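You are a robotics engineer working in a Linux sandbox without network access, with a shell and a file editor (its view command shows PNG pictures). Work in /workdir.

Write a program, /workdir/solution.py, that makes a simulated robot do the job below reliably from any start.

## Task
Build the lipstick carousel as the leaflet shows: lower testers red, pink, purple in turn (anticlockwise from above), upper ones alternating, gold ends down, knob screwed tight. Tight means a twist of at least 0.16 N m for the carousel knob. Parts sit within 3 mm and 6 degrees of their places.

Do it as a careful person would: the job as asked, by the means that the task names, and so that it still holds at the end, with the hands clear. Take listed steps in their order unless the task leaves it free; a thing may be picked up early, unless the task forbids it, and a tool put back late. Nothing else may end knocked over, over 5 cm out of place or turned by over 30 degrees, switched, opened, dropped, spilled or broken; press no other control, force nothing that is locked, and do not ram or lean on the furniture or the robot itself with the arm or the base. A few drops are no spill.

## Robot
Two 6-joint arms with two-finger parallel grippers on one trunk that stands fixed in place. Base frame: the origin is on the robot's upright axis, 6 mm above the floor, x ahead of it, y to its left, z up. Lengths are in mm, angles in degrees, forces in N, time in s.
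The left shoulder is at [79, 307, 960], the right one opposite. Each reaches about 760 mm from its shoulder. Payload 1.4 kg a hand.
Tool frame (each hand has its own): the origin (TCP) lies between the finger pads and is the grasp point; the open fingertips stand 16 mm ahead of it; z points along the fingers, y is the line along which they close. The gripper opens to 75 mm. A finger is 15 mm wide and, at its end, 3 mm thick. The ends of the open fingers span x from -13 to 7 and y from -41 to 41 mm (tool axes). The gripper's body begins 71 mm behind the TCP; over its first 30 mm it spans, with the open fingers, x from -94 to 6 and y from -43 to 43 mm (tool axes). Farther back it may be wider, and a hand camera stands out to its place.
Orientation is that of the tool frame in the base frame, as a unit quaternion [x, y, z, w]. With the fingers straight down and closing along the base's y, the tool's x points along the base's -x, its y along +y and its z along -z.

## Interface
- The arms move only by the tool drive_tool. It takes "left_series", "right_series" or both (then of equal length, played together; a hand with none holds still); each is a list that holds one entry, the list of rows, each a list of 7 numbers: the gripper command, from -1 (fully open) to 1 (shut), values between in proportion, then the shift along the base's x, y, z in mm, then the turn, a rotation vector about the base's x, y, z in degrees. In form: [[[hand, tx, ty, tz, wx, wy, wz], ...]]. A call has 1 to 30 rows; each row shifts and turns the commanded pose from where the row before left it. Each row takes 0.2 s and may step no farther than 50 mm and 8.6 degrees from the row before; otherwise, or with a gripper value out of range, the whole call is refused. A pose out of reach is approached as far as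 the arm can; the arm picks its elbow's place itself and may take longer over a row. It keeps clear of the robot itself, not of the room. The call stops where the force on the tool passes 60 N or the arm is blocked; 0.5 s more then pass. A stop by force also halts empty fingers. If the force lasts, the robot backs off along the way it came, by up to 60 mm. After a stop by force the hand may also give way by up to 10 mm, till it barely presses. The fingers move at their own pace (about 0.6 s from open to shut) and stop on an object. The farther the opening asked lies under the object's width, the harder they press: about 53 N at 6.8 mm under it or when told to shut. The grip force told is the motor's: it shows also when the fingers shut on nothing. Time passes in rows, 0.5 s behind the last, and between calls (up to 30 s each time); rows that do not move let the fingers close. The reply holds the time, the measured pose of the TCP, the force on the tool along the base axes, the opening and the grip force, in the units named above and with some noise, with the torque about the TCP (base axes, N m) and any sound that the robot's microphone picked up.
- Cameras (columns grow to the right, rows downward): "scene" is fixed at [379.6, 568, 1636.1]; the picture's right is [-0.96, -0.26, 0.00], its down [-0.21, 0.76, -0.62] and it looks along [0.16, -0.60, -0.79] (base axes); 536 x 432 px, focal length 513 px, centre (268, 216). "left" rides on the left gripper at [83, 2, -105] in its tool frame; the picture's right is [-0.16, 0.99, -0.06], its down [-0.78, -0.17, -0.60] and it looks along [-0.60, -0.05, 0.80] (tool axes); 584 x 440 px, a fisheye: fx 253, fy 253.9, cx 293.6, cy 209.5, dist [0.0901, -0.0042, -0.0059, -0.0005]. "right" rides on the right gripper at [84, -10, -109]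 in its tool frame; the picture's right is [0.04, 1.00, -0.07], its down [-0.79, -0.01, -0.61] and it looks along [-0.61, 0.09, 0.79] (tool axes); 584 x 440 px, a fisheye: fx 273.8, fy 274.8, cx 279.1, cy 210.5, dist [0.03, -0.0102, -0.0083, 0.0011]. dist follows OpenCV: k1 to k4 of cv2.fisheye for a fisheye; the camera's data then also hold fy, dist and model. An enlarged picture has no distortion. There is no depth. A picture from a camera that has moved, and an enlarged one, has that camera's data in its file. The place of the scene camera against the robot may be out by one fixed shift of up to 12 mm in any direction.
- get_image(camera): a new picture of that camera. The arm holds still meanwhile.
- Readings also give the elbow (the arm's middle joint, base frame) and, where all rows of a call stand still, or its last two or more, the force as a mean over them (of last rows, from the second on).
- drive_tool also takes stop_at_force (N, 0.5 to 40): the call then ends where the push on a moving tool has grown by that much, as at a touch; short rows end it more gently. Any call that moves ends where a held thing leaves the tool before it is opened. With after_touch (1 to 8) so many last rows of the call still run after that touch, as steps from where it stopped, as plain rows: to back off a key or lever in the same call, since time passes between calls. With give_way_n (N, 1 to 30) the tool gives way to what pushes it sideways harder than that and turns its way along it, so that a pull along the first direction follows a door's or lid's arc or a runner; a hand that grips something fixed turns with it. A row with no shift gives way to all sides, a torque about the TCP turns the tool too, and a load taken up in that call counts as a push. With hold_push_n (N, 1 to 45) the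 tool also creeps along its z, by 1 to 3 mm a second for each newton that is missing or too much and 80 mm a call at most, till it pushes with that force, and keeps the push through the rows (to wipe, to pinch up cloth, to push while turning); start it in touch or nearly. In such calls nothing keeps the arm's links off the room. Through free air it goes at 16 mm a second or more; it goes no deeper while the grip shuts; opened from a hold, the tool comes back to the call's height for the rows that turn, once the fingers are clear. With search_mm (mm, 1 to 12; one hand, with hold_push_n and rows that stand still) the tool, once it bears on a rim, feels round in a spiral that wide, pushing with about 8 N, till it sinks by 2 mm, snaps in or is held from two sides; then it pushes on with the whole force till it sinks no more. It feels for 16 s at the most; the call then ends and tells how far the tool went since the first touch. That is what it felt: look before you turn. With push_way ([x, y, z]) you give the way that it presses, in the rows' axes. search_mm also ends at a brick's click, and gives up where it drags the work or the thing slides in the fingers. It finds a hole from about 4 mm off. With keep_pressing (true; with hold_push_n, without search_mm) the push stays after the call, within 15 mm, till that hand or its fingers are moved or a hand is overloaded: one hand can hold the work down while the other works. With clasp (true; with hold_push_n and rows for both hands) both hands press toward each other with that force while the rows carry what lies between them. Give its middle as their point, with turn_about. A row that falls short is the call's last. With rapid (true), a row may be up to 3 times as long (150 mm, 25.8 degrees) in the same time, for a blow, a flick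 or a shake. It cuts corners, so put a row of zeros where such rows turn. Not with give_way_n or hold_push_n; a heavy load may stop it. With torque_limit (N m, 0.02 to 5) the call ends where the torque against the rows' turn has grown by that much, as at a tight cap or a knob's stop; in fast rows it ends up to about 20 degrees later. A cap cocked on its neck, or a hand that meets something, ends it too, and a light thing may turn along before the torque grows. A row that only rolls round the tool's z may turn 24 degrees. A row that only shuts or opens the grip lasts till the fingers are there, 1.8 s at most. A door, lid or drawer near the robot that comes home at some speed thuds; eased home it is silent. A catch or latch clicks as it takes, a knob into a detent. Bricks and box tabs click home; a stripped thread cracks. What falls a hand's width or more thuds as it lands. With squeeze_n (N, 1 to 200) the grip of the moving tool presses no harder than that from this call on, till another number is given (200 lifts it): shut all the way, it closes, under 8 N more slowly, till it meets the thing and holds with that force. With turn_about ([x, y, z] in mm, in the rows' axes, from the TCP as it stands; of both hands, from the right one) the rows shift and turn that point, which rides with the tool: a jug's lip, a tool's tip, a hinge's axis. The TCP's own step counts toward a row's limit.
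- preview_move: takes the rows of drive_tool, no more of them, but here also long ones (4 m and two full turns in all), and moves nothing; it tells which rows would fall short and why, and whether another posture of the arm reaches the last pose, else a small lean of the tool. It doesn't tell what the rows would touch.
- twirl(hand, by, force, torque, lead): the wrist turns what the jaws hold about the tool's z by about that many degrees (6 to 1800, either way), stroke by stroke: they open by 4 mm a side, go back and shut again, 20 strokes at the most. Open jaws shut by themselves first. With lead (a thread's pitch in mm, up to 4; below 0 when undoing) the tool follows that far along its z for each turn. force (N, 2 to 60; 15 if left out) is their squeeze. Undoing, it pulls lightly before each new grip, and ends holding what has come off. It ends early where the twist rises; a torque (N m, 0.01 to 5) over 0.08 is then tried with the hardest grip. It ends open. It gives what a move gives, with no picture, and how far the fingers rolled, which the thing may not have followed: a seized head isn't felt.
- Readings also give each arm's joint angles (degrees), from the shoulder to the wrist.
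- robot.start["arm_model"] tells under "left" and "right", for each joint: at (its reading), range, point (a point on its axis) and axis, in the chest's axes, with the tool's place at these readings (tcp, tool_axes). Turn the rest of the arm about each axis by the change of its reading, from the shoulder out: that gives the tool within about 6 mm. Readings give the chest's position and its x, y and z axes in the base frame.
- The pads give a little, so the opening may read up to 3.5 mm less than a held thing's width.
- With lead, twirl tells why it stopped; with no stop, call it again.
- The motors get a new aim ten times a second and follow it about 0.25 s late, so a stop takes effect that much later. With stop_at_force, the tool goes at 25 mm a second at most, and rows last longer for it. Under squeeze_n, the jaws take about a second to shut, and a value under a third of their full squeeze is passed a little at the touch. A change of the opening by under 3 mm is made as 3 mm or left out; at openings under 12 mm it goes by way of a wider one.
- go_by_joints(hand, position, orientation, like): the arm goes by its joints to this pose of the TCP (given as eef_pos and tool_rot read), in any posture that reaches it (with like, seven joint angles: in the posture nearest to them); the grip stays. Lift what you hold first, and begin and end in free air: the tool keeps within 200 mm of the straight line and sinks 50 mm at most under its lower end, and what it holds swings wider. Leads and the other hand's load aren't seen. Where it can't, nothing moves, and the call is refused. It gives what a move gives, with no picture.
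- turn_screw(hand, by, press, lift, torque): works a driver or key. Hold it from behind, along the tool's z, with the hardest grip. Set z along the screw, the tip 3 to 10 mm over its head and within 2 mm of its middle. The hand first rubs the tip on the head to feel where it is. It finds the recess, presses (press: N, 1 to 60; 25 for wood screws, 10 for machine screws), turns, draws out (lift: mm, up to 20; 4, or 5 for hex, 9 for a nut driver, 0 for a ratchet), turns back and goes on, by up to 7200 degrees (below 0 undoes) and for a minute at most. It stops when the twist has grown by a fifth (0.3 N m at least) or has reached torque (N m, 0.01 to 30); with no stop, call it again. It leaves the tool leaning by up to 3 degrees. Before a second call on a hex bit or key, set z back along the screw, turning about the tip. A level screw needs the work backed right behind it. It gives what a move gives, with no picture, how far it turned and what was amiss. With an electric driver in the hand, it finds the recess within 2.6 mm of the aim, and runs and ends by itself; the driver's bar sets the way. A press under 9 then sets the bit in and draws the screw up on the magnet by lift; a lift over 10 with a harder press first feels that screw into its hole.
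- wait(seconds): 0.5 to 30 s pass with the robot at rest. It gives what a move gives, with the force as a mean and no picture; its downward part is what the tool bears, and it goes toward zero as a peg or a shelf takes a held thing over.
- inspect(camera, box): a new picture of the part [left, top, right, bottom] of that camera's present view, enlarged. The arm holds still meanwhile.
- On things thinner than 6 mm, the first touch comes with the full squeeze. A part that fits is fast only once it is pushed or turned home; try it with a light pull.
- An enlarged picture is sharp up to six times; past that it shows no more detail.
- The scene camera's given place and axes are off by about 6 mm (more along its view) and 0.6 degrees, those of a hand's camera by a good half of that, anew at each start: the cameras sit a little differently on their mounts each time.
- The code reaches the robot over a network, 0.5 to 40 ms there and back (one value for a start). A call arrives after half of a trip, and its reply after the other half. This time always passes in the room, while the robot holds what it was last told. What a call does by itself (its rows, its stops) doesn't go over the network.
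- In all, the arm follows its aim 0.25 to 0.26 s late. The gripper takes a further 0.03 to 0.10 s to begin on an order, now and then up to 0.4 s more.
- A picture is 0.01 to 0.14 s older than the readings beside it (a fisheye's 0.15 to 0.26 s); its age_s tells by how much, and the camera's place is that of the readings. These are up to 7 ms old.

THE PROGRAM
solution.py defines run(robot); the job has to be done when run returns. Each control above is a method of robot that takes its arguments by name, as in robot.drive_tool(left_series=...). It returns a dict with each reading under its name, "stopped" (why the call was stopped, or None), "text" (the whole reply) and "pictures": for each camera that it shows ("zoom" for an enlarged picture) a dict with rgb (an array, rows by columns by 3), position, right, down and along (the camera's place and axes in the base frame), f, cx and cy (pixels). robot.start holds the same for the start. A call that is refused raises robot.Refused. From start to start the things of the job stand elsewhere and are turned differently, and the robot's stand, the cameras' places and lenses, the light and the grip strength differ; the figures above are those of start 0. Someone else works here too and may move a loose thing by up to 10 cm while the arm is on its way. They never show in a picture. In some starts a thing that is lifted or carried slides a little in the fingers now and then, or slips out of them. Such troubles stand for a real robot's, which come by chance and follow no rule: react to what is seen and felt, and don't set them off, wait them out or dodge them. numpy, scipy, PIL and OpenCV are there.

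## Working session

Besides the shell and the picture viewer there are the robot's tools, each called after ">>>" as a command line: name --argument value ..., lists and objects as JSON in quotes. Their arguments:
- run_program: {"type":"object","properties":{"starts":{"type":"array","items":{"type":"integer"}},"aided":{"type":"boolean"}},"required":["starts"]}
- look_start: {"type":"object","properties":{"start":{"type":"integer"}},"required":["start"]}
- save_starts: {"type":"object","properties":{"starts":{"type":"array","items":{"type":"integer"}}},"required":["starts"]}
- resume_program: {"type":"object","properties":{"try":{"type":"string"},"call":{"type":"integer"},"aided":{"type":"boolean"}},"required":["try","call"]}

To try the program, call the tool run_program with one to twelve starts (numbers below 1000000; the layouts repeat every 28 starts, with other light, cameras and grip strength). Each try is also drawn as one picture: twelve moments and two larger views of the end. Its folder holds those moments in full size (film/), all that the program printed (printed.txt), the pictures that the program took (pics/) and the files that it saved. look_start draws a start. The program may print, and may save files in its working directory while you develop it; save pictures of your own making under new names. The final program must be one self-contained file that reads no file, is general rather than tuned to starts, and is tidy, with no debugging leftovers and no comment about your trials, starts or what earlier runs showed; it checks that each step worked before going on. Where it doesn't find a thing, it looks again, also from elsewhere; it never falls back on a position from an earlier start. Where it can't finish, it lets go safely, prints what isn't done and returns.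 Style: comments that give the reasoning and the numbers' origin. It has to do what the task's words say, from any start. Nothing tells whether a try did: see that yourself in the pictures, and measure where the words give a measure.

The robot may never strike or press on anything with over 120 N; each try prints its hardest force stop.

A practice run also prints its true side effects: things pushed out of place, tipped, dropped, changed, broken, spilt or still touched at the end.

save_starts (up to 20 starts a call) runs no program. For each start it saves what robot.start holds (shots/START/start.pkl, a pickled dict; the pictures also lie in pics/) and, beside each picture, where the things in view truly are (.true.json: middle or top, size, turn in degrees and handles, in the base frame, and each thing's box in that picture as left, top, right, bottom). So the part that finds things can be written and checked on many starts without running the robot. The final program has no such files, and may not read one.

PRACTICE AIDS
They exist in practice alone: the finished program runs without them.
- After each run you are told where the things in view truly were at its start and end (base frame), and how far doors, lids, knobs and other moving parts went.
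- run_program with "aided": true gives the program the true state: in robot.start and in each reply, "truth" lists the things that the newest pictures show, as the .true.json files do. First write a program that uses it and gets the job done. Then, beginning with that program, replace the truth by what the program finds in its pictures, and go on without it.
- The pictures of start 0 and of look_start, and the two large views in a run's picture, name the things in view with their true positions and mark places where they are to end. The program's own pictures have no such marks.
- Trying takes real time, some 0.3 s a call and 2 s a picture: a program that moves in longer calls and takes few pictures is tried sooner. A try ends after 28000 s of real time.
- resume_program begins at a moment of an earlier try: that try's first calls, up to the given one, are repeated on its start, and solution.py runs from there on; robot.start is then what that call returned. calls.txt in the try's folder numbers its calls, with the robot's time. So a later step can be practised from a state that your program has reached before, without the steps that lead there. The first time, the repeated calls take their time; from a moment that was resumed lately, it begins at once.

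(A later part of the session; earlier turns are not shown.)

```bash
cd /workdir && cat src/30_vision* src/40_arm*
```

```text
# --------------------------------------------------------------------------
# Seeing: pictures, outline matching and the adjustment of poses
# --------------------------------------------------------------------------

# Hue, its tolerance, and the ranges of saturation and of brightness (the counter has 1)
# of each paint, as read off pictures balanced on the grey counter.
PAINTS = {"maroon": (338, 18, (0.35, 1.1), (0.1, 1.1)), "cream": (45, 30, (0.07, 0.4), (0.45, 2.5)),
          "gold": (40, 11, (0.5, 1.1), (0.2, 2.5)), "red": (351, 9, (0.65, 1.1), (0.5, 2.5)),
          "pink": (320, 14, (0.3, 0.68), (0.7, 2.5)), "purple": (264, 22, (0.4, 1.1), (0.3, 2.5)),
          "orange": (19, 9, (0.55, 1.1), (0.7, 2.5)), "brown": (8, 18, (0.3, 0.8), (0.12, 0.7)),
          "steel": (0, 400, (-0.1, 0.16), (0.15, 3.0)), "black": (0, 400, (-0.1, 0.45), (-0.1, 0.55))}
CAP_COLOURS = ("red", "pink", "purple", "orange", "brown")

# What is left of a camera's pose error after calibration; the play of the first joint is most of it.
VIEW_SPREAD = np.array([0.8, 0.8, 0.5, 0.08, 0.08, 0.1])
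# Scores of a find: clutter stays under the second, and most true parts pass the first.
SURE, LIKELY = 0.6, 0.42


class View:
    """An enlarged (pinhole) picture and the pose of its camera."""

    def __init__(self, picture, pose, gains, hands=()):
        self.rgb, self.f = picture["rgb"], picture["f"]
        self.centre = np.array([picture["cx"], picture["cy"]]) - 0.5     # pixel middles count from 0
        self.size = np.array(self.rgb.shape[1::-1])
        self.expected = self.pose = pose
        self.gains, self.hands, self.spread = gains, list(hands), VIEW_SPREAD
        self.arm = self.reading = None
        smooth = cv2.GaussianBlur(self.rgb.astype(np.float32), (0, 0), 0.8)
        self.dx = cv2.Sobel(smooth, -1, 1, 0, scale=0.125)
        self.dy = cv2.Sobel(smooth, -1, 0, 1, scale=0.125)
        # Slopes count against the root of the brightness: that evens out the grain, and lets
        # dark parts stand out from the dark fingers.
        self.boost = 0.5 / np.sqrt(cv2.GaussianBlur(smooth, (0, 0), 2.0) + 4)
        dx, dy = self.dx * self.boost, self.dy * self.boost
        xx, yy, xy = (cv2.GaussianBlur(cv2.transform(a * b, np.ones((1, 3))), (0, 0), 1.0)
                      for a, b in ((dx, dx), (dy, dy), (dx, dy)))
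        self.grain = float(np.sqrt(np.percentile((xx + yy)[::4, ::4], 30)))
        # The direction of the edge at each pixel, as a doubled angle: clutter averages to zero in it.
        self.field = np.dstack([xx - yy, 2 * xy]) / (xx + yy + 0.05 ** 2 + (1.5 * self.grain) ** 2)[..., None]
        self._hsv, self._paints = None, {}

    def project(self, points):
        local = self.pose.into(points)
        return self.centre + self.f * local[..., :2] / np.maximum(local[..., 2:], 1e-3)

    def rays(self, pixels):
        flat = (np.asarray(pixels, float) - self.centre) / self.f
        return unit(np.concatenate([flat, np.ones_like(flat[..., :1])], axis=-1)) @ self.pose.R.T

    def on_level(self, pixels, z):
        rays = self.rays(pixels)
        return self.pose.p + rays * ((z - self.pose.p[2]) / np.minimum(rays[..., 2:], -1e-3))

    def covers(self, pixels, border=4):
        return np.all((pixels > border) & (pixels < self.size - 1 - border), axis=-1)

    def pick(self, image, pixels):
        index = np.clip(np.rint(pixels), 0, self.size - 1).astype(np.int32)
        return image[index[..., 1], index[..., 0]]

    def hsv(self):
        """Hue, saturation and brightness, all relative to the picture's grey things."""
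        if self._hsv is None:
            rgb = cv2.GaussianBlur(self.rgb.astype(np.float32), (0, 0), 0.9) * self.gains.astype(np.float32)
            self._hsv = cv2.cvtColor(rgb + 1, cv2.COLOR_RGB2HSV)
            sample = self._hsv[::6, ::6].reshape(-1, 3)
            grey = sample[(sample[:, 1] < 0.2) & (sample[:, 2] > 60), 2]
            self._hsv[..., 2] /= np.median(grey) if len(grey) > 100 else 140.0
        return self._hsv

    def paint(self, name):
        """How well each pixel suits a paint, from 0 to 1."""
        if name not in self._paints:
            if name == "cap":
                suits = np.max([self.paint(colour) for colour in CAP_COLOURS], axis=0)
            else:
                hue, width, (s0, s1), (v0, v1) = PAINTS[name]
                h, s, v = cv2.split(self.hsv())
                suits = (np.clip(2 - np.abs(wrap(h - hue)) / width, 0, 1)
                         * np.clip(1 + np.minimum(s - s0, s1 - s) / 0.06, 0, 1)
                         * np.clip(1 + np.minimum(v - v0, v1 - v) / 0.15, 0, 1))
                if name == "steel":     # it has the counter's grey, but mirrors light and shade
                    near, far = (cv2.GaussianBlur(np.abs(cv2.Laplacian(v, -1)), (0, 0), 2.5), 0.02)
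                    suits = cv2.GaussianBlur(suits, (0, 0), 2) * np.clip(near / far - 0.7, 0, 1)
            self._paints[name] = suits
        return self._paints[name]

    def sees(self, points, others, part=None):
        """Which points lie in the picture and are hidden neither by a hand nor by a part."""
        seen = self.covers(self.project(points))
        if part is not None:
            seen &= ~part.hides(points, self.pose.p, -0.3)
        sights = unit(points - self.pose.p)
        for thing in [*self.hands, *others]:
            way = thing.middle - self.pose.p
            near = seen & (way @ way - (sights @ way) ** 2 < (thing.reach + 1) ** 2)
            if thing is not part and near.any():
                seen[near] = ~thing.hides(points[near], self.pose.p, 0.6)
        return seen


class Sighting:
    """The outline points of a part that a view should show, and where it does show them."""

    def __init__(self, view, part, others=()):
        self.view, self.part = view, part
        self.others = [other for other in others if other is not part]
        self.trace()

    def trace(self):
        view, part = self.view, self.part
        self.pixel = max(view.pose.into(part.middle)[2], 60.0) / view.f
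        points, tangents, normals, ids = part.shape.outline(part.pose.into(view.pose.p) / part.scale, self.pixel)
        seen = view.sees(part.pose.out(part.scale * points + 0.3 * normals), self.others, part)
        seen &= (points[:, 2] > part.sunk) | (part.sunk < 0)
        self.points, self.tangents, self.ids = points[seen], tangents[seen], ids[seen]
        self.found, self.strength = np.zeros((len(self.points), 2)), np.zeros(len(self.points))

    def places(self):
        return self.part.pose.out(self.part.scale * self.points)

    def lines(self):
        """The points in the picture, and the outline's direction there."""
        places = self.places()
        pixels = self.view.project(places)
        return pixels, unit(self.view.project(places + 0.1 * self.tangents @ self.part.pose.R.T) - pixels)

    def match(self, reach):
        """Finds the strongest edge near each point, across the outline, to a fraction of a pixel."""
        if len(self.points) == 0:
            self.across = np.zeros((0, 2))
            return
        reach *= max(1.0, self.tolerance / 0.7)
        pixels, along = self.lines()
        self.across = along[:, ::-1] * [1, -1]
        steps = np.arange(-reach - 0.5, reach + 0.6, 0.5)
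        slope = 0.0
        for shift in (-1.5, 0.0, 1.5):
            at = ((pixels + shift * along)[:, None] + steps[:, None] * self.across[:, None]).astype(np.float32)
            slope = slope + sum(cv2.remap(image, at, None, cv2.INTER_LINEAR) * self.across[:, None, k:k + 1]
                                for k, image in enumerate((self.view.dx, self.view.dy))) / 3
        slope = norm(slope * self.view.pick(self.view.boost, pixels)[:, None])
        before, middle, after = slope[:, :-2], slope[:, 1:-1], slope[:, 2:]
        floor = 0.03 + 1.2 * self.view.grain
        worth = np.where((middle >= before) & (middle > after) & (middle > floor), middle / (middle + 3 * floor), 0)
        best = np.argmax(worth * np.exp(-0.5 * (steps[1:-1] / (0.7 * reach)) ** 2), axis=1)
        row = np.arange(len(best))
        a, b, c = before[row, best], middle[row, best], after[row, best]
        offset = steps[best + 1] + 0.25 * np.clip((a - c) / np.minimum(a - 2 * b + c, -1e-9), -1, 1)
        self.found, self.strength = pixels + offset[:, None] * self.across, worth[row, best]

    def misses(self):
        return np.sum((self.view.project(self.places()) - self.found) * self.across, axis=1)

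    @property
    def tolerance(self):
        """In pixels: the picture's own blur, and 0.1 mm for the facets and the error of the profiles."""
        return np.hypot(0.4, 0.1 / self.pixel)

    def share(self):
        """The share of the outline that lies on an edge of the picture."""
        if len(self.points) < 8:
            return 0.0
        return float(np.mean((self.strength > 0) & (np.abs(self.misses()) < 1.8 * self.tolerance)))

    def equations(self, slack):
        """Weighted misses, and their slopes for the part's pose, the camera's pose and the scale."""
        view, places = self.view, self.places()
        local = view.pose.into(places)
        slope = np.c_[self.across, -np.sum(self.across * local[:, :2], axis=1) / local[:, 2]]
        slope = (slope * view.f / local[:, 2:]) @ view.pose.R.T
        misses = self.misses()
        # Neighbouring points err alike, so a whole outline counts as 40 points at the most.
        weights = np.sqrt(self.strength * min(1.0, 40 / max(len(misses), 1))
                          / (1 + (misses / (slack * self.tolerance)) ** 2) ** 2) / self.tolerance
        slope = slope * weights[:, None]
        arm = places - self.part.pose.p
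        return (misses * weights, np.c_[slope, np.radians(np.cross(arm, slope))],
                -np.c_[slope, np.radians(np.cross(places - view.pose.p, slope))],
                np.sum(slope * arm, axis=1) / self.part.scale)

    def painted(self):
        """For each paint, some points of the part that the view should show in it."""
        part, shape = self.part, self.part.shape
        points = part.cloud()
        facing = np.sum((shape.skin_normals @ part.pose.R.T) * unit(self.view.pose.p - points), axis=1) > 0.25
        facing &= (shape.skin[:, 2] > part.sunk) | (part.sunk < 0)
        groups = {}
        for paint in sorted(set(shape.skin_paints) - {""}):
            chosen = thinned(points[facing & (shape.skin_paints == paint)], 40)
            chosen = thinned(chosen[self.view.sees(chosen, self.others, part)], 16)
            if len(chosen) > 2:
                groups[(part.colour or paint) if paint == "cap" else paint] = chosen
        return groups

    def scorer(self, most=90):
        """A function that rates steps (rows of shift and turn) away from the part's pose, by edges and by paint."""
        view, origin = self.view, self.part.pose.p
        chosen = thinned(np.arange(len(self.points)), most)
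        along = self.lines()[1][chosen]
        wanted = np.c_[along[:, 1] ** 2 - along[:, 0] ** 2, -2 * along[:, 0] * along[:, 1]].astype(np.float32)
        groups = self.painted()
        points = np.vstack([self.places()[chosen], *groups.values()]) - origin

        def rate(steps):
            if len(chosen) < 8:
                return np.zeros(len(steps)), np.zeros(len(steps))
            moved = points
            if np.any(steps[:, 3:]):
                moved = points @ Rotation.from_rotvec(-steps[:, 3:], degrees=True).as_matrix()
            pixels = view.project(moved + (origin + steps[:, :3])[:, None])
            inside = view.covers(pixels, 0)
            first = len(chosen)
            edges = (np.sum(view.pick(view.field, pixels[:, :first]) * wanted, axis=2) * inside[:, :first]).mean(axis=1)
            paints = np.full(len(steps), 0.0 if groups else 0.7)
            for paint, group in groups.items():
                span = slice(first, first + len(group))
                paints += (view.pick(view.paint(paint), pixels[:, span]) * inside[:, span]).mean(axis=1) / len(groups)
                first += len(group)
            return edges, paints
        return rate


def thinned(items, most):
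    return items[np.linspace(0, len(items) - 1, most).astype(int)] if len(items) > most else items


class Belief:
    """Where a part is thought to be: a pose, and the steps (columns) of one standard deviation from it."""

    def __init__(self, pose, aside, up, lean=0.0, spin=0.0, pivot=None):
        self.pose = pose
        self.steps = np.diag([aside, aside, up, 0, 0, 0]).astype(float)
        self.steps[3:, 3:] = pose.R * np.maximum([lean, lean, spin], 1e-3)
        if pivot is not None:       # a held part swings about the pads, not about its underside
            self.steps[:3, 3:] = np.radians(np.cross(self.steps[3:, 3:].T, pose.p - pivot)).T
        self.inverse = np.linalg.inv(self.steps)

    def widened(self, shifts):
        wide = copy.copy(self)
        wide.steps = np.linalg.cholesky(self.steps @ self.steps.T + np.diag(np.r_[shifts, 0, 0, 0] ** 2))
        wide.inverse = np.linalg.inv(wide.steps)
        return wide


def adjust(sightings, beliefs, slack=1.5, fixed=()):
    """Least squares for the poses of the parts and cameras; gives the parts' joint covariance."""
    views = list({id(s.view): s.view for s in sightings}.values())
    things = [*beliefs, *views]
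    spans = {id(thing): slice(6 * i, 6 * i + 6) for i, thing in enumerate(things)}
    for _ in range(2):
        H, g = np.zeros((6 * len(things),) * 2), np.zeros(6 * len(things))
        for thing in things:
            if thing in beliefs:
                root, off = beliefs[thing].inverse, thing.pose.minus(beliefs[thing].pose)
            else:
                root, off = np.diag((1e3 if thing in fixed else 1) / thing.spread), thing.pose.minus(thing.expected)
            span = spans[id(thing)]
            H[span, span] += root.T @ root
            g[span] += root.T @ root @ off
        for sighting in sightings:
            misses, by_part, by_view, _ = sighting.equations(slack)
            J = np.zeros((len(misses), len(g)))
            J[:, spans[id(sighting.part)]], J[:, spans[id(sighting.view)]] = by_part, by_view
            H += J.T @ J
            g += J.T @ misses
        step = -np.linalg.solve(H, g)
        for thing in things:
            thing.pose = thing.pose.plus(step[spans[id(thing)]])
    return np.linalg.inv(H)[:6 * len(beliefs), :6 * len(beliefs)]


class Find:
    """A part, sought in one or more views within about 2.5 standard deviations of a belief.

    Random poses are rated and the best ones refined; the outline is then drawn onto the edges.
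    self.part is a twin of the part at the pose found; edges, paints and fit rate it from 0 to 1.
    """

    def __init__(self, views, part, belief, others=()):
        self.original, self.part = part, part.at(belief.pose)
        others = [other for other in others if other is not part]
        for view in views:
            view.pose = view.expected
        self.sightings = [s for s in (Sighting(view, self.part, others) for view in views) if len(s.points) >= 10]
        self.edges = self.paints = self.fit = 0.0
        if not self.sightings:
            return
        # The first camera's own doubt is taken as more doubt about the part, so that this view stays put.
        belief = belief.widened(views[0].spread[:3])
        self.part.pose = self.best_pose(belief)
        for reach, slack in ((4, 4.0), (3, 2.5), (2, 1.5)):
            for sighting in self.sightings:
                sighting.trace()
                sighting.match(reach)
            adjust(self.sightings, {self.part: belief}, slack, fixed=views[:1])
        self.edges, self.paints = self.scorer(200)(np.zeros((1, 6)))[:, 0]
        self.fit = self.mean([sighting.share() for sighting in self.sightings])
        for view in views:
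            view.pose = view.expected

    def mean(self, ratings):
        return np.average(ratings, axis=0, weights=[len(sighting.points) + 0.01 for sighting in self.sightings])

    def scorer(self, most):
        scorers = [sighting.scorer(most) for sighting in self.sightings]
        return lambda steps: self.mean([rate(steps) for rate in scorers])

    def best_pose(self, belief):
        rate, dice = self.scorer(40 + 60 // len(self.sightings)), np.random.default_rng(0)
        draws = np.vstack([np.zeros(6), dice.normal(size=(1200, 6)) * dice.uniform(0.3, 1.3, (1200, 1))])
        for width, keep in ((0.35, 24), (0.18, 12), (0.08, 6), (0.03, 3), (0.0, 1)):
            edges, paints = rate(draws @ belief.steps.T)
            best = draws[np.argsort(0.006 * np.sum(draws ** 2, axis=1) - edges - 0.4 * paints)[:keep]]
            draws = np.vstack([best, np.repeat(best, 25, axis=0) + width * dice.normal(size=(25 * keep, 6))])
        return belief.pose.plus(belief.steps @ best[0])

    @property
    def score(self):
        return (max(self.edges, 0) ** 2 * self.fit * (0.1 + 0.9 * self.paints)) ** 0.25


def measure(views, beliefs, others):
    """Finds parts in each view, then fits all at once, so that their poses agree as seen from the first camera.

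    Gives, for each part found, a twin at its pose with the best score it had.
    """
    finds = [Find([view], part, belief, others) for view in views for part, belief in beliefs.items()]
    note('   finds', [(str(f.original), len(f.sightings) and len(f.sightings[0].points), f.edges, f.fit, f.paints, f.score) for f in finds])  #D
    twins, sightings = {}, []
    for find in sorted(finds, key=lambda find: -find.score):
        if find.score > LIKELY:
            find.part.score = find.score
            find.sightings[0].part = twins.setdefault(find.original, find.part)
            sightings += find.sightings
    for slack in (200, 20, 4, 2.5, 1.5) if twins else ():
        for sighting in sightings if slack < 3 else ():
            sighting.trace()
            sighting.match(slack + 0.5)
        adjust(sightings, {twin: beliefs[part] for part, twin in twins.items()}, slack, fixed=views[:1])
    show(' '.join(map(str, beliefs)), views, sightings + [s for f in finds if f.score <= LIKELY for s in f.sightings])  #D
    note('   meas', [(str(p), t.pose.minus(beliefs[p].pose)) for p, t in twins.items()], [s.share() for s in sightings], views[-1].pose.minus(views[-1].expected))  #D
    return twins


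# --------------------------------------------------------------------------
# Driving an arm by its true pose
# --------------------------------------------------------------------------

# How far (degrees) each joint's command has to lead before friction lets it go, as the
# readings show it; a little on the low side, so that corrections do not overshoot.
FRICTION_LEAD = np.array([0.12, 0.42, 0.2, 0.22, 0.15, 0.15])
FIRST_JOINT = np.eye(6)[0]
BALL = 42.0     # balls of this radius cover the arm's links


class Stopped(Trouble):
    """The robot broke off a move."""


class Arm:
    def __init__(self, robot, side):
        self.robot, self.side = robot, side
        self.sign = 1 if side == "left" else -1
        self.kin = Kinematics(robot.start, side)
        self.lens = robot.start["pictures"][side]
        self.given_mount = self.kin.tool.inverse() @ camera_pose(self.lens)
        self.seen_mount = self.given_mount
        self.shape = HandShape(self.given_mount)
        self.gains = np.ones(3)
        self.other = None
        self.reading = Reading(self.kin.zero, 0.0, FULL_OPENING)
        self.command, self.grip = self.kin.tool, -1.0
        self.held, self.hold = None, None       # the part in the fingers, and its pose in the tool frame
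        self.read(robot.start)

    def read(self, reply):
        """The joints are told to 0.1 degrees only; the TCP's place, told to 0.1 mm, refines them."""
        joints = np.array(reply[self.side + "_joint angles"], float)[JOINTS]
        tool, jacobian = self.kin.jacobian(joints)
        J = jacobian[:3]
        joints += np.linalg.solve(J.T @ J + 10 * np.eye(6), J.T @ (reply[self.side + "_eef_pos"] - tool.p))
        swing = (joints[0] - self.reading.joints[0]) / max(self.kin.errors[PLAY], 0.02)
        self.reading = Reading(joints, np.clip(self.reading.play + swing, -1, 1), reply[self.side + "_opening"])
        self.force, self.torque = np.array(reply[self.side + "_ft_force"]), np.array(reply[self.side + "_torque"])
        self.refresh()

    def refresh(self):
        self.pose = self.kin.truth(self.reading)
        if self.held:
            self.held.pose = self.pose @ self.hold

    @property
    def opening(self):
        return self.reading.opening

    @property
    def posture(self):
        """The joints' readings, less the play that the first one has taken up."""
        return self.reading.joints - FIRST_JOINT * self.kin.errors[PLAY] * self.reading.play

    def posture_for(self, pose):
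        """The elbow-up posture for a pose, and how far it falls short."""
        return self.kin.inverse(pose, np.array([bearing(pose.p - self.kin.shoulder), 35, 60, 25, 90, 0]))

    def balls(self, posture):
        """The middles of balls that cover the forearm and the wrist, and of such as cover the hand."""
        tool, points, axes = self.kin.forward(posture + self.kin.slips(posture, self.kin.errors))
        links = np.vstack([np.linspace(points[2], points[3], 9), (points[3] + points[4]) / 2,
                           points[4] + np.outer([0, 40, 80], axes[4])])
        hand = np.vstack([box((-65, -20), (-22, 22), (-65, -20))[[0, 2, 4, 5, 6, 7]], box((-45, 15, 75), [0], [-115])])
        return tool, links, tool.out(hand)

    def mount(self, errors=None):
        errors = self.kin.errors if errors is None else errors
        return self.seen_mount.turned(errors[MOUNT][3:], 5 * UP).shifted(errors[MOUNT][:3])

    @property
    def camera(self):
        return self.pose @ self.mount()

    def hand(self):
        return HandAt(self.shape, self.pose, self.opening)

    def fisheye(self, points):
        """Where points show in the camera's whole picture."""
        lens, local = self.lens, self.camera.into(points)
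        angle = np.arctan2(norm(local[:, :2]), local[:, 2]).clip(0, 1.3)
        angle = angle * (1 + sum(k * angle ** (2 * i + 2) for i, k in enumerate(lens["dist"])))
        return unit(local[:, :2]) * angle[:, None] * [lens["f"], lens["fy"]] + [lens["cx"], lens["cy"]]

    def look(self, points):
        """An enlarged picture that takes in the points."""
        pixels = self.fisheye(np.asarray(points, float))
        size = np.array(self.lens["rgb"].shape[1::-1])
        # Under a sixth of the width there is no more detail; over 400 pixels the rim is stretched too far.
        half = np.clip(np.ptp(pixels, axis=0).max() / 2 + 20, size[0] / 12, 200)
        middle = np.clip((pixels.min(axis=0) + pixels.max(axis=0)) / 2, half, size - half)
        frame = [int(v) for v in np.r_[middle - half, middle + half]]
        picture = self.robot.inspect(camera=self.side, box=frame)["pictures"]["zoom"]
        view = View(picture, self.camera, self.gains, [self.hand(), self.other.hand()])
        view.arm, view.reading = self, self.reading
        return view

    def drive(self, commands, **options):
        """Sends the arm through commanded poses, one a row."""
        rows = []
        for command in between([self.command, *commands], 49.0, 8.5):
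            rows.append([self.grip, *map(float, np.round(command.minus(self.command), 4))])
            self.command = command
        for first in range(0, len(rows), 30):
            reply = self.robot.drive_tool(**{self.side + "_series": [rows[first:first + 30]]}, **options)
            self.other.read(reply)
            self.read(reply)
            if reply["stopped"]:
                note("STOP", self.side, reply["stopped"], self.pose, self.force)  #D
                self.command = self.kin.forward(self.reading.joints)[0]
                raise Stopped(f"the {self.side} arm stopped: {reply['stopped']}")

    def move(self, postures, free=True, **options):
        """Goes through postures, one a row, leading each joint by its friction and the first by its play."""
        joints, play, half_play = self.reading.joints, self.reading.play, self.kin.errors[PLAY]
        commands, way = [], np.zeros(6)
        for posture in postures:
            wanted = posture[0] - (joints[0] - half_play * play)
            if abs(wanted) > 0.02:      # for less than 0.2 mm, crossing the play is not worth it
                play = np.sign(wanted)
            goal = posture + FIRST_JOINT * half_play * play
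            way, joints = np.clip(way + (goal - joints) / 0.04, -1, 1), goal
            commands.append(self.kin.forward(joints + way * FRICTION_LEAD)[0])
        # The last row stands still, so that the next picture (0.25 s old) shows the arm at rest.
        self.drive(commands + commands[-1:], **options)
        miss = joints - self.reading.joints
        note('  move', self.side, len(postures), self.pose, 'miss', miss, 'F', self.force, 'op', self.opening)  #D
        if free:
            # What is missed in free air is sag under a load, or a command that the robot has changed;
            # up to 0.25 degrees it is mostly chance.
            chance = 0.75 * np.clip(miss, -0.5, 0.5)
            self.command = self.kin.forward(self.reading.joints + chance + way * FRICTION_LEAD)[0]

    def follow(self, poses, pace=12.0, **options):
        """Goes straight from one true pose to the next, by that many mm a row."""
        postures = [self.posture]
        for pose in between([self.pose, *poses], pace, min(7.0, pace / 2)):
            postures.append(self.kin.inverse(pose, postures[-1])[0])
        self.move(postures[1:], **options)

    def nudge(self, point, shift, wiggle=0.0, **options):
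        """Shifts a point of the tool by a few mm.

        Each joint that moves comes to rest a little at random, so only the shoulder and two
        wrist joints move; the others are commanded to where they stick.
        """
        _, points, axes = self.kin.forward(self.kin.true_joints(self.reading, self.kin.errors))
        moving = [1, 3, 4]
        slopes = np.radians(np.cross(axes[moving], point - points[moving])).T
        shifts = np.linspace(0, shift, 26 if wiggle else int(norm(shift) / 3) + 2)[1:]
        if wiggle:
            shifts[:24] += wiggle * np.tile(circle(6), (4, 1))
        steps = np.zeros((len(shifts), 6))
        steps[:, moving] = np.linalg.solve(slopes.T @ slopes + 0.1 * np.eye(3), slopes.T @ shifts.T).T
        self.move(self.posture + steps, **options)

    def set_fingers(self, opening, **options):
        self.grip = float(np.clip(1 - 2 * opening / FULL_OPENING, -1, 1))
        self.drive([self.command], **options)

    def take(self, part):
        self.held, self.hold = part, self.pose.inverse() @ part.pose


def camera_pose(picture):
    return Pose(picture["position"], turn(turn_of(np.c_[picture["right"], picture["down"], picture["along"]])))


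def between(poses, shift, angle):
    """Poses along straight legs, no farther apart than that; the first is left out."""
    steps = []
    for a, b in zip(poses, poses[1:]):
        gap = b.minus(a)
        count = int(max(norm(gap[:3]) / shift, norm(gap[3:]) / angle)) + 1
        steps += [a.plus(gap * (i + 1) / count) for i in range(count)]
    return steps
```

```bash
cd /workdir && cat src/50_calib* src/60_bench* src/70_plan*
```

```text
# --------------------------------------------------------------------------
# Calibration: the fingers tell how a camera sits, the parts how an arm errs
# --------------------------------------------------------------------------

def balance_colours(arm, views, table):
    """The counter is grey, and fills most of the patch before the robot."""
    patch = box(range(430, 730, 15), range(-350, 351, 15), [table])
    shades = np.vstack([view.pick(view.rgb, view.project(patch[view.sees(patch, ())])) for view in views]) + 1.0
    arm.gains[:] = 1 / np.median(shades / shades.mean(axis=1, keepdims=True), axis=0)


def find_mount(arm, views):
    """Sets the camera's place on the hand by where the open fingers show in its pictures."""
    fingers = Part("fingers", Pose([0, 0, 0]), 1.0)
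    belief = Belief(fingers.pose, 2.5, 2.5, 0.3, 0.3)       # the brief's error of a hand camera's place
    sightings = []
    for view in views:
        own = copy.copy(view)
        own.expected, own.hands, own.spread = arm.given_mount, [], np.full(6, 0.01)
        sightings += Find([own], fingers, belief).sightings
    fingers.pose = Pose(np.median([sighting.part.pose.p for sighting in sightings], axis=0))
    for reach in (3, 2, 2):
        for sighting in sightings:
            sighting.part = fingers
            sighting.match(reach)
        adjust(sightings, {fingers: belief})
    arm.seen_mount = fingers.pose.inverse() @ arm.given_mount
    arm.shape = HandShape(arm.seen_mount)
    return sightings


def calibrate(bench, sightings, slack):
    """One least-squares step for both arms' errors, the kit's scale, the counter's height and all poses."""
    parts = list({id(s.part): s.part for s in sightings}.values())
    views = list({id(s.view): s.view for s in sightings}.values())
    count = len(ERROR_MEAN)
    scale, table, first = 2 * count, 2 * count + 1, 2 * count + 2
    index = {id(thing): first + 6 * i + np.arange(6) for i, thing in enumerate(parts + views)}
    index.update({id(arm): count * i + np.arange(count) for i, arm in enumerate(bench.arms)})
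    H = np.zeros((first + 6 * len(parts + views),) * 2)
    g = np.zeros(len(H))

    def add(columns, slopes, misses):
        H[np.ix_(columns, columns)] += slopes.T @ slopes
        g[columns] += slopes.T @ misses

    for arm in bench.arms:
        add(index[id(arm)], np.diag(1 / ERROR_SPREAD), (arm.kin.errors - ERROR_MEAN) / ERROR_SPREAD)
    add([scale], np.array([[20.0]]), np.array([20 * (bench.scale - 1)]))
    for part in parts:
        # All stand on the counter; the testers stand on the rack's floor, with some play.
        racked = part.kind == "tester"
        rest = Pose(np.r_[part.pose.p[:2], bench.table + racked * RACK_FLOOR * bench.scale],
                    turn(turn_onto(part.axis, UP)) @ part.pose.R)
        root = Belief(rest, 100, *((1.0, 1.0) if racked else (0.15, 0.03)), spin_of(part, 30)).inverse
        add(np.r_[index[id(part)], table], np.c_[root, -root[:, 2]], root @ part.pose.minus(rest))
    for view in views:
        arm = view.arm
        poses = [arm.kin.truth(view.reading, errors) @ arm.mount(errors)
                 for errors in arm.kin.errors + 0.01 * np.eye(count + 1, count, -1)]
        slopes = np.array([pose.minus(poses[0]) / 0.01 for pose in poses[1:]]).T
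        off = view.pose.minus(poses[0]) / view.spread
        weight = 1 / np.sqrt(1 + off @ off / (12 * slack ** 2))
        add(np.r_[index[id(view)], index[id(arm)]], weight * np.c_[np.eye(6), -slopes] / view.spread[:, None],
            weight * off)
    for sighting in sightings:
        misses, by_part, by_view, by_scale = sighting.equations(slack)
        add(np.r_[index[id(sighting.part)], index[id(sighting.view)], scale], np.c_[by_part, by_view, by_scale], misses)

    step = -np.linalg.solve(H, g)
    bench.scale += step[scale]
    bench.table += step[table]
    for arm in bench.arms:
        arm.kin.errors = arm.kin.errors + step[index[id(arm)]]
        arm.refresh()
    for thing in parts + views:
        thing.pose = thing.pose.plus(step[index[id(thing)]])
    for part in bench.parts:
        part.scale = bench.scale


def spin_of(part, degrees):
    """Only a plate shows how it is turned about its axis."""
    return degrees if len(part.shape.cups) else 0.0


# --------------------------------------------------------------------------
# The bench: what stands where
# --------------------------------------------------------------------------

LARGE_PARTS = [(kind, None) for kind in ("large plate", "small plate", "drum")]
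SMALL_PARTS = ([("tester", colour) for colour in 2 * CAP_COLOURS]
               + [(kind, None) for kind in ("spacer", "knob", "ring", "ring")])
BODY_PAINTS = {"foot": "maroon", "large plate": "cream", "small plate": "cream", "drum": "maroon", "spacer": "maroon",
               "knob": "gold", "ring": "steel"}
RACK_FLOOR = 4.0
# Lookout posts (x, y outward, z, heading inward, tilt).  Near the middle they clear the
# post on a counter of ordinary height; together they vary every joint, for the calibration.
LOOKOUTS = [(300, 330, 1040, 25, 15), (400, 150, 1030, 30, 15), (400, 90, 1030, 0, 22), (450, 130, 1030, 15, 40),
            (450, 240, 1030, -20, 22), (450, 400, 1000, 10, 20), (520, 380, 950, 50, 25), (560, 320, 930, 70, 32),
            (590, 310, 930, 25, 28)]


class Bench:
    def __init__(self, robot):
        self.arms = self.left, self.right = Arm(robot, "left"), Arm(robot, "right")
        self.left.other, self.right.other = self.right, self.left
        self.parts = []
        self.scale, self.table = 1.0, 740.0     # first guesses; both are measured in the survey

    def tour(self):
        views = []
        for arm in self.arms:
            for x, y, z, heading, tilt in LOOKOUTS:
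                arm.follow([Pose([x, arm.sign * y, z], attitude(-arm.sign * heading, tilt))], 35)
                views.append(arm.look(arm.camera.out([[-0.9, -0.25, 1], [0.9, -0.25, 1]])))
            arm.follow([Pose([300, arm.sign * 400, 1000], attitude(0, 15))], 35)
        return views

    def place_views(self, views):
        for view in views:
            arm = view.arm
            tool = arm.kin.truth(view.reading)
            view.expected = view.pose = tool @ arm.mount()
            view.hands[0] = HandAt(arm.shape, tool, view.reading.opening)

    def fit_arms(self, views, finds):
        sightings = [sighting for find in finds for sighting in find.sightings]
        for find in finds:
            for sighting in find.sightings:
                sighting.part = find.original
        for slack in (300, 30, 6, 3, 2, 1.5):
            if slack < 5:
                for sighting in sightings:
                    sighting.trace()
                    sighting.match(slack)
            calibrate(self, sightings, slack)
        note('calib', len(sightings), np.array([v.pose.minus(v.arm.kin.truth(v.reading) @ v.arm.mount()) for v in views]).std(0), np.mean([s.share() for s in sightings]), 100 * self.scale, self.table)  #D
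        self.last = sightings  #D
        self.nu = [v.pose.minus(v.arm.kin.truth(v.reading) @ v.arm.mount()) for v in views]  #D
        self.place_views(views)

    def find_foot(self, views):
        """The foot is by far the thickest maroon patch; seen from all sides, it calibrates the arms."""
        places = []
        for view in views:
            depth = cv2.distanceTransform(cv2.medianBlur(np.uint8(view.paint("maroon") > 0.5), 9), cv2.DIST_L2, 3)
            _, thickness, _, pixel = cv2.minMaxLoc(depth)
            place = view.on_level(pixel, self.table)
            if thickness * view.pose.into(place)[2] / view.f > 25:
                places.append(place)
        if len(places) < 4:
            raise Trouble("the carousel's foot is not to be seen")
        self.foot = Part("foot", Pose(np.median(places, axis=0)), self.scale)
        self.parts.append(self.foot)
        for shift, angle in ((14, 2.5), (3, 0.6)):
            finds = [Find([view], self.foot, Belief(self.foot.pose, shift, shift, angle, angle, view.expected.p))
                     for view in views]
            least = 0.85 * np.median([find.edges for find in finds])
            self.fit_arms(views, [find for find in finds if find.edges > least])

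    def likely_places(self, part, views, others, most):
        """Places on the counter where the views agree on the part's paint, the likeliest first."""
        paint = part.colour or BODY_PAINTS[part.kind]
        xs, ys = np.arange(330, 850, 4.0), np.arange(-560, 560, 4.0)
        grid = np.stack(np.meshgrid(xs, ys, part.badge[2], indexing="ij"), axis=-1)[:, :, 0]
        votes, voters = np.zeros(grid.shape[:2]), np.full(grid.shape[:2], 0.3)
        for view in views:
            pixels = view.project(grid)
            suits = view.pick(view.paint(paint), pixels)
            # A view in which a (black) finger is in the way has no say.
            weight = view.covers(pixels) * np.maximum(1 - view.pick(view.paint("black"), pixels), suits)
            weight = weight * (300 / norm(grid - view.pose.p)).clip(0, 1) ** 2
            votes, voters = votes + weight * suits, voters + weight
        size = min(part.radius, 50) / 4
        votes = ndimage.gaussian_filter(votes / voters, 0.5 * size) - 0.5 * ndimage.gaussian_filter(votes / voters, 1.5 * size)
        peaks = (votes == ndimage.maximum_filter(votes, int(2 * size) + 1)) & (votes > 0.05)
        places = grid[peaks][np.argsort(-votes[peaks])]
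        for other in others:
            places = places[other.distance(places - part.badge + part.pose.p + 5 * part.axis) > 2]
        return places[:most]

    def best_views(self, part, views, others, most):
        """The views that show most of a part."""
        cloud, others = thinned(part.cloud(), 30), [other for other in others if other is not part]
        worth = [view.sees(cloud, others).mean() ** 2 * view.f / norm(part.middle - view.pose.p) for view in views]
        return [views[i] for i in np.argsort(worth)[::-1][:most] if worth[i] > 0.1]

    def search(self, part, views, others):
        """Seeks a part all over the counter, in the attitude and at the height that it has; gives the best find."""
        finds = []
        for place in self.likely_places(part, views, others, 6):
            trial = part.at(part.pose.shifted(place - part.badge))
            chosen = self.best_views(trial, views, others, 3)
            if len(part.shape.cups):
                spins = np.arange(0, 360 / len(part.shape.cups), 15)
                trial = max((Find(chosen[:1], part, Belief(trial.pose.plus([0, 0, 0, 0, 0, spin]), 8, 0.5, 0, 5), others)
                             for spin in spins), key=lambda find: find.score).part
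            finds.append(Find(chosen, part, Belief(trial.pose, 4, 0.8, 0, spin_of(part, 3)), others))
            if finds[-1].score > SURE:
                break
        return max(finds, key=lambda find: find.score, default=None)

    def find_parts(self, views, wanted):
        """Gives those that it did not find."""
        missing = []
        for kind, colour in wanted:
            part = Part(kind, Pose([0, 0, self.table]), self.scale, colour)
            if colour:
                part.pose, part.sunk = part.pose.shifted(RACK_FLOOR * self.scale * UP), 16.0
            find = self.search(part, views, self.parts)
            note('search', part, find and (find.part.pose.p, find.edges, find.fit, find.paints, find.score))  #D
            if find and find.score > LIKELY:
                self.parts.append(find.part)
            else:
                missing.append((kind, colour))
        return missing

    def recalibrate(self, views):
        finds = [Find([view], part, Belief(part.pose, 1.8, 1.2, 0, spin_of(part, 1)), self.parts) for part in self.parts
                 for view in self.best_views(part, views, self.parts, 3 if part.colour else 18 if part.radius > 50 else 6)]
        self.fit_arms(views, [find for find in finds if find.edges > 0.5 and find.fit > 0.55])

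    def find_clutter(self, views):
        """Points just over the counter, away from the kit, behind which hardly a view shows bare counter."""
        points = box(np.arange(400, 740, 6), np.arange(-520, 520, 6), self.table + np.array([7, 14, 21, 28]))
        bare, filled = np.zeros(len(points)), np.zeros(len(points))
        for view in views:
            pixels = view.project(points)
            _, saturation, brightness = view.pick(view.hsv(), pixels).T
            pale = (saturation < 0.35) & (brightness > 0.6)
            bare += view.covers(pixels) & pale
            filled += view.covers(pixels) & (saturation > 0.35)
        points = points[(bare < 1) & (filled >= 3)]
        for part in self.parts:
            points = points[part.distance(points) > 14]
        self.clutter = points

    def survey(self, views):
        for arm in self.arms:
            own = [view for view in views if view.arm is arm]
            balance_colours(arm, own, self.table)
            find_mount(arm, own)
        self.place_views(views)
        self.find_foot(views)
        missing = []
        for wanted in (LARGE_PARTS, SMALL_PARTS):
            missing = self.find_parts(views, missing + wanted)
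            self.recalibrate(views)
        missing = self.find_parts(views, missing)
        self.parts += [Part("socket", Pose(np.r_[part.pose.p[:2], self.table]), self.scale)
                       for part in self.parts if part.colour]
        self.find_clutter(views)


# --------------------------------------------------------------------------
# Keeping clear: gaps, the choice of poses, and routes
# --------------------------------------------------------------------------

AMPLE = 14.0        # the gap kept on the way: the arm cuts corners and swings by a few mm
ENOUGH = 6.0        # the gap wanted at a grip or a fit, where the hand is steered by sight


class Room:
    """What an arm has to keep clear of: the counter, the parts, other things, and the other arm."""

    def __init__(self, bench, arm, without=(), rival=None):
        self.arm, self.table = arm, bench.table
        parts = [part for part in bench.parts if part is not arm.held and part not in without]
        self.points = np.vstack([bench.clutter, *(part.cloud() for part in parts)])
        self.rival = np.vstack(arm.other.balls(arm.other.posture_for(rival)[0] if rival else arm.other.posture)[1:])

    def hand_gap(self, pose, opening, load=None):
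        """The least gap round the hand at a pose, and round a part that it carries."""
        local = pose.into(self.points)
        local = local[np.all(np.abs(local + 87 * UP) < np.array([100, 58, 103]) + AMPLE, axis=1)]
        gap = AMPLE
        for block, shift in self.arm.shape.blocks(opening):
            # The fingers are meant to come close to the counter.
            gap = block.distance(local - shift).min(initial=gap)
            gap = min(gap, pose.out(block.corners + shift)[:, 2].min() - self.table + ENOUGH * shift.any())
        if load:
            near = self.points[norm(self.points - load.middle) < load.reach + AMPLE]
            gap = min(load.distance(near).min(initial=gap), load.cloud()[:, 2].min() - self.table,
                      load.distance(self.rival).min() - BALL)
        return gap

    def arm_gap(self, posture):
        """The tool's pose in a posture, and the least gap round the arm's links."""
        tool, links, hand = self.arm.balls(posture)
        high = self.points[self.points[:, 2] > links[:, 2].min() - BALL - AMPLE]
        return tool, min(cdist(links, high).min(initial=1e3) - BALL, links[:, 2].min() - self.table - BALL,
                         cdist(np.vstack([links, hand]), self.rival).min() - 2 * BALL)

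    def choose(self, options, opening, least=-20.0):
        """The best of options (cost, poses, tag) as (worth, poses, tag); worth is the gap less the cost."""
        best = (least, None, None)
        for cost, poses, tag in sorted(options, key=lambda option: option[0]):
            gap = ENOUGH
            for pose in poses:
                if gap - cost > best[0] and gap > 0.5:
                    gap = min(gap, self.hand_gap(pose, opening))
            for pose in poses:
                if gap - cost > best[0] and gap > 0.5:
                    posture, short = self.arm.posture_for(pose) if self.arm.kin.may_reach(pose) else (None, 1)
                    gap = min(gap, self.arm_gap(posture)[1] - AMPLE + ENOUGH) if short < 0.3 else 0
            if gap - cost > best[0] and gap > 0.5:
                best = (gap - cost, poses, tag)
        return best

    def gap(self, posture):
        arm = self.arm
        tool, gap = self.arm_gap(posture)
        return min(gap, self.hand_gap(tool, arm.opening, arm.held and arm.held.at(tool @ arm.hold)))

    def length(self, a, b):
        """How far the hand's outer parts go from one posture to another: 3 mm for a degree of its turn."""
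        poses = [self.arm.kin.forward(posture)[0] for posture in (a, (a + b) / 2, b)]
        return sum(norm(step[:3]) + 3 * norm(step[3:]) for step in (poses[1].minus(poses[0]), poses[2].minus(poses[1])))

    def route(self, goal):
        """The shortest clear chain of postures to a pose, by way of places above and behind both ends."""
        arm = self.arm
        nodes = [arm.posture, arm.posture_for(goal)[0]]
        gaps = [self.gap(node) for node in nodes]

        def clear(i, j):
            # Near a tight end the gap may be as small as there, but it has to widen on the way.
            length = self.length(nodes[i], nodes[j])
            shares = np.random.default_rng(0).permutation(np.linspace(0, 1, int(length / 14) + 3)[1:-1])
            return all(self.gap(nodes[i] + share * (nodes[j] - nodes[i])) + 1.5
                       > min(AMPLE, gaps[i] + 0.05 * share * length, gaps[j] + 0.05 * (1 - share) * length)
                       for share in shares)

        if clear(0, 1):
            return nodes
        for end, pose in enumerate((arm.pose, goal)):
            back = unit((arm.kin.shoulder - pose.p) * [1, 1, 0])
            for rise, retreat in itertools.product((0, 45, 100, 180, 270), (0, 90, 190)):
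                if (rise or retreat) and pose.p[2] + rise < self.table + 370:
                    node = arm.kin.inverse(pose.shifted(rise * UP + retreat * back), nodes[end])[0]
                    if self.gap(node) >= AMPLE:
                        nodes, gaps = nodes + [node], gaps + [AMPLE]
        spots = np.array([self.arm.kin.forward(node)[0].out([[0, 0, 0], [80, 0, -100]]).ravel() for node in nodes])
        costs, checked = cdist(spots, spots) + 40, set()
        while True:
            before = shortest_path(costs, indices=0, return_predecessors=True)[1]
            chain = [1]
            while before[chain[0]] >= 0:
                chain.insert(0, before[chain[0]])
            if chain[0] != 0:
                raise Trouble(f"the {arm.side} arm has no clear way")
            for leg in zip(chain, chain[1:]):
                if leg not in checked and not clear(*leg):
                    costs[leg] = 0      # no edge
                    break
                checked.add(leg)
            else:
                return [nodes[i] for i in chain]

    def travel(self, goal):
        """Each leg starts and ends gently, so that the arm neither cuts corners nor jerks its load."""
        chain, postures = self.route(goal), []
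        for a, b in zip(chain, chain[1:]):
            shares = (1 - np.cos(np.linspace(0, np.pi, int(self.length(a, b) / 32) + 4)[1:])) / 2
            postures += list(a + np.outer(shares, b - a))
        self.arm.move(postures)
```

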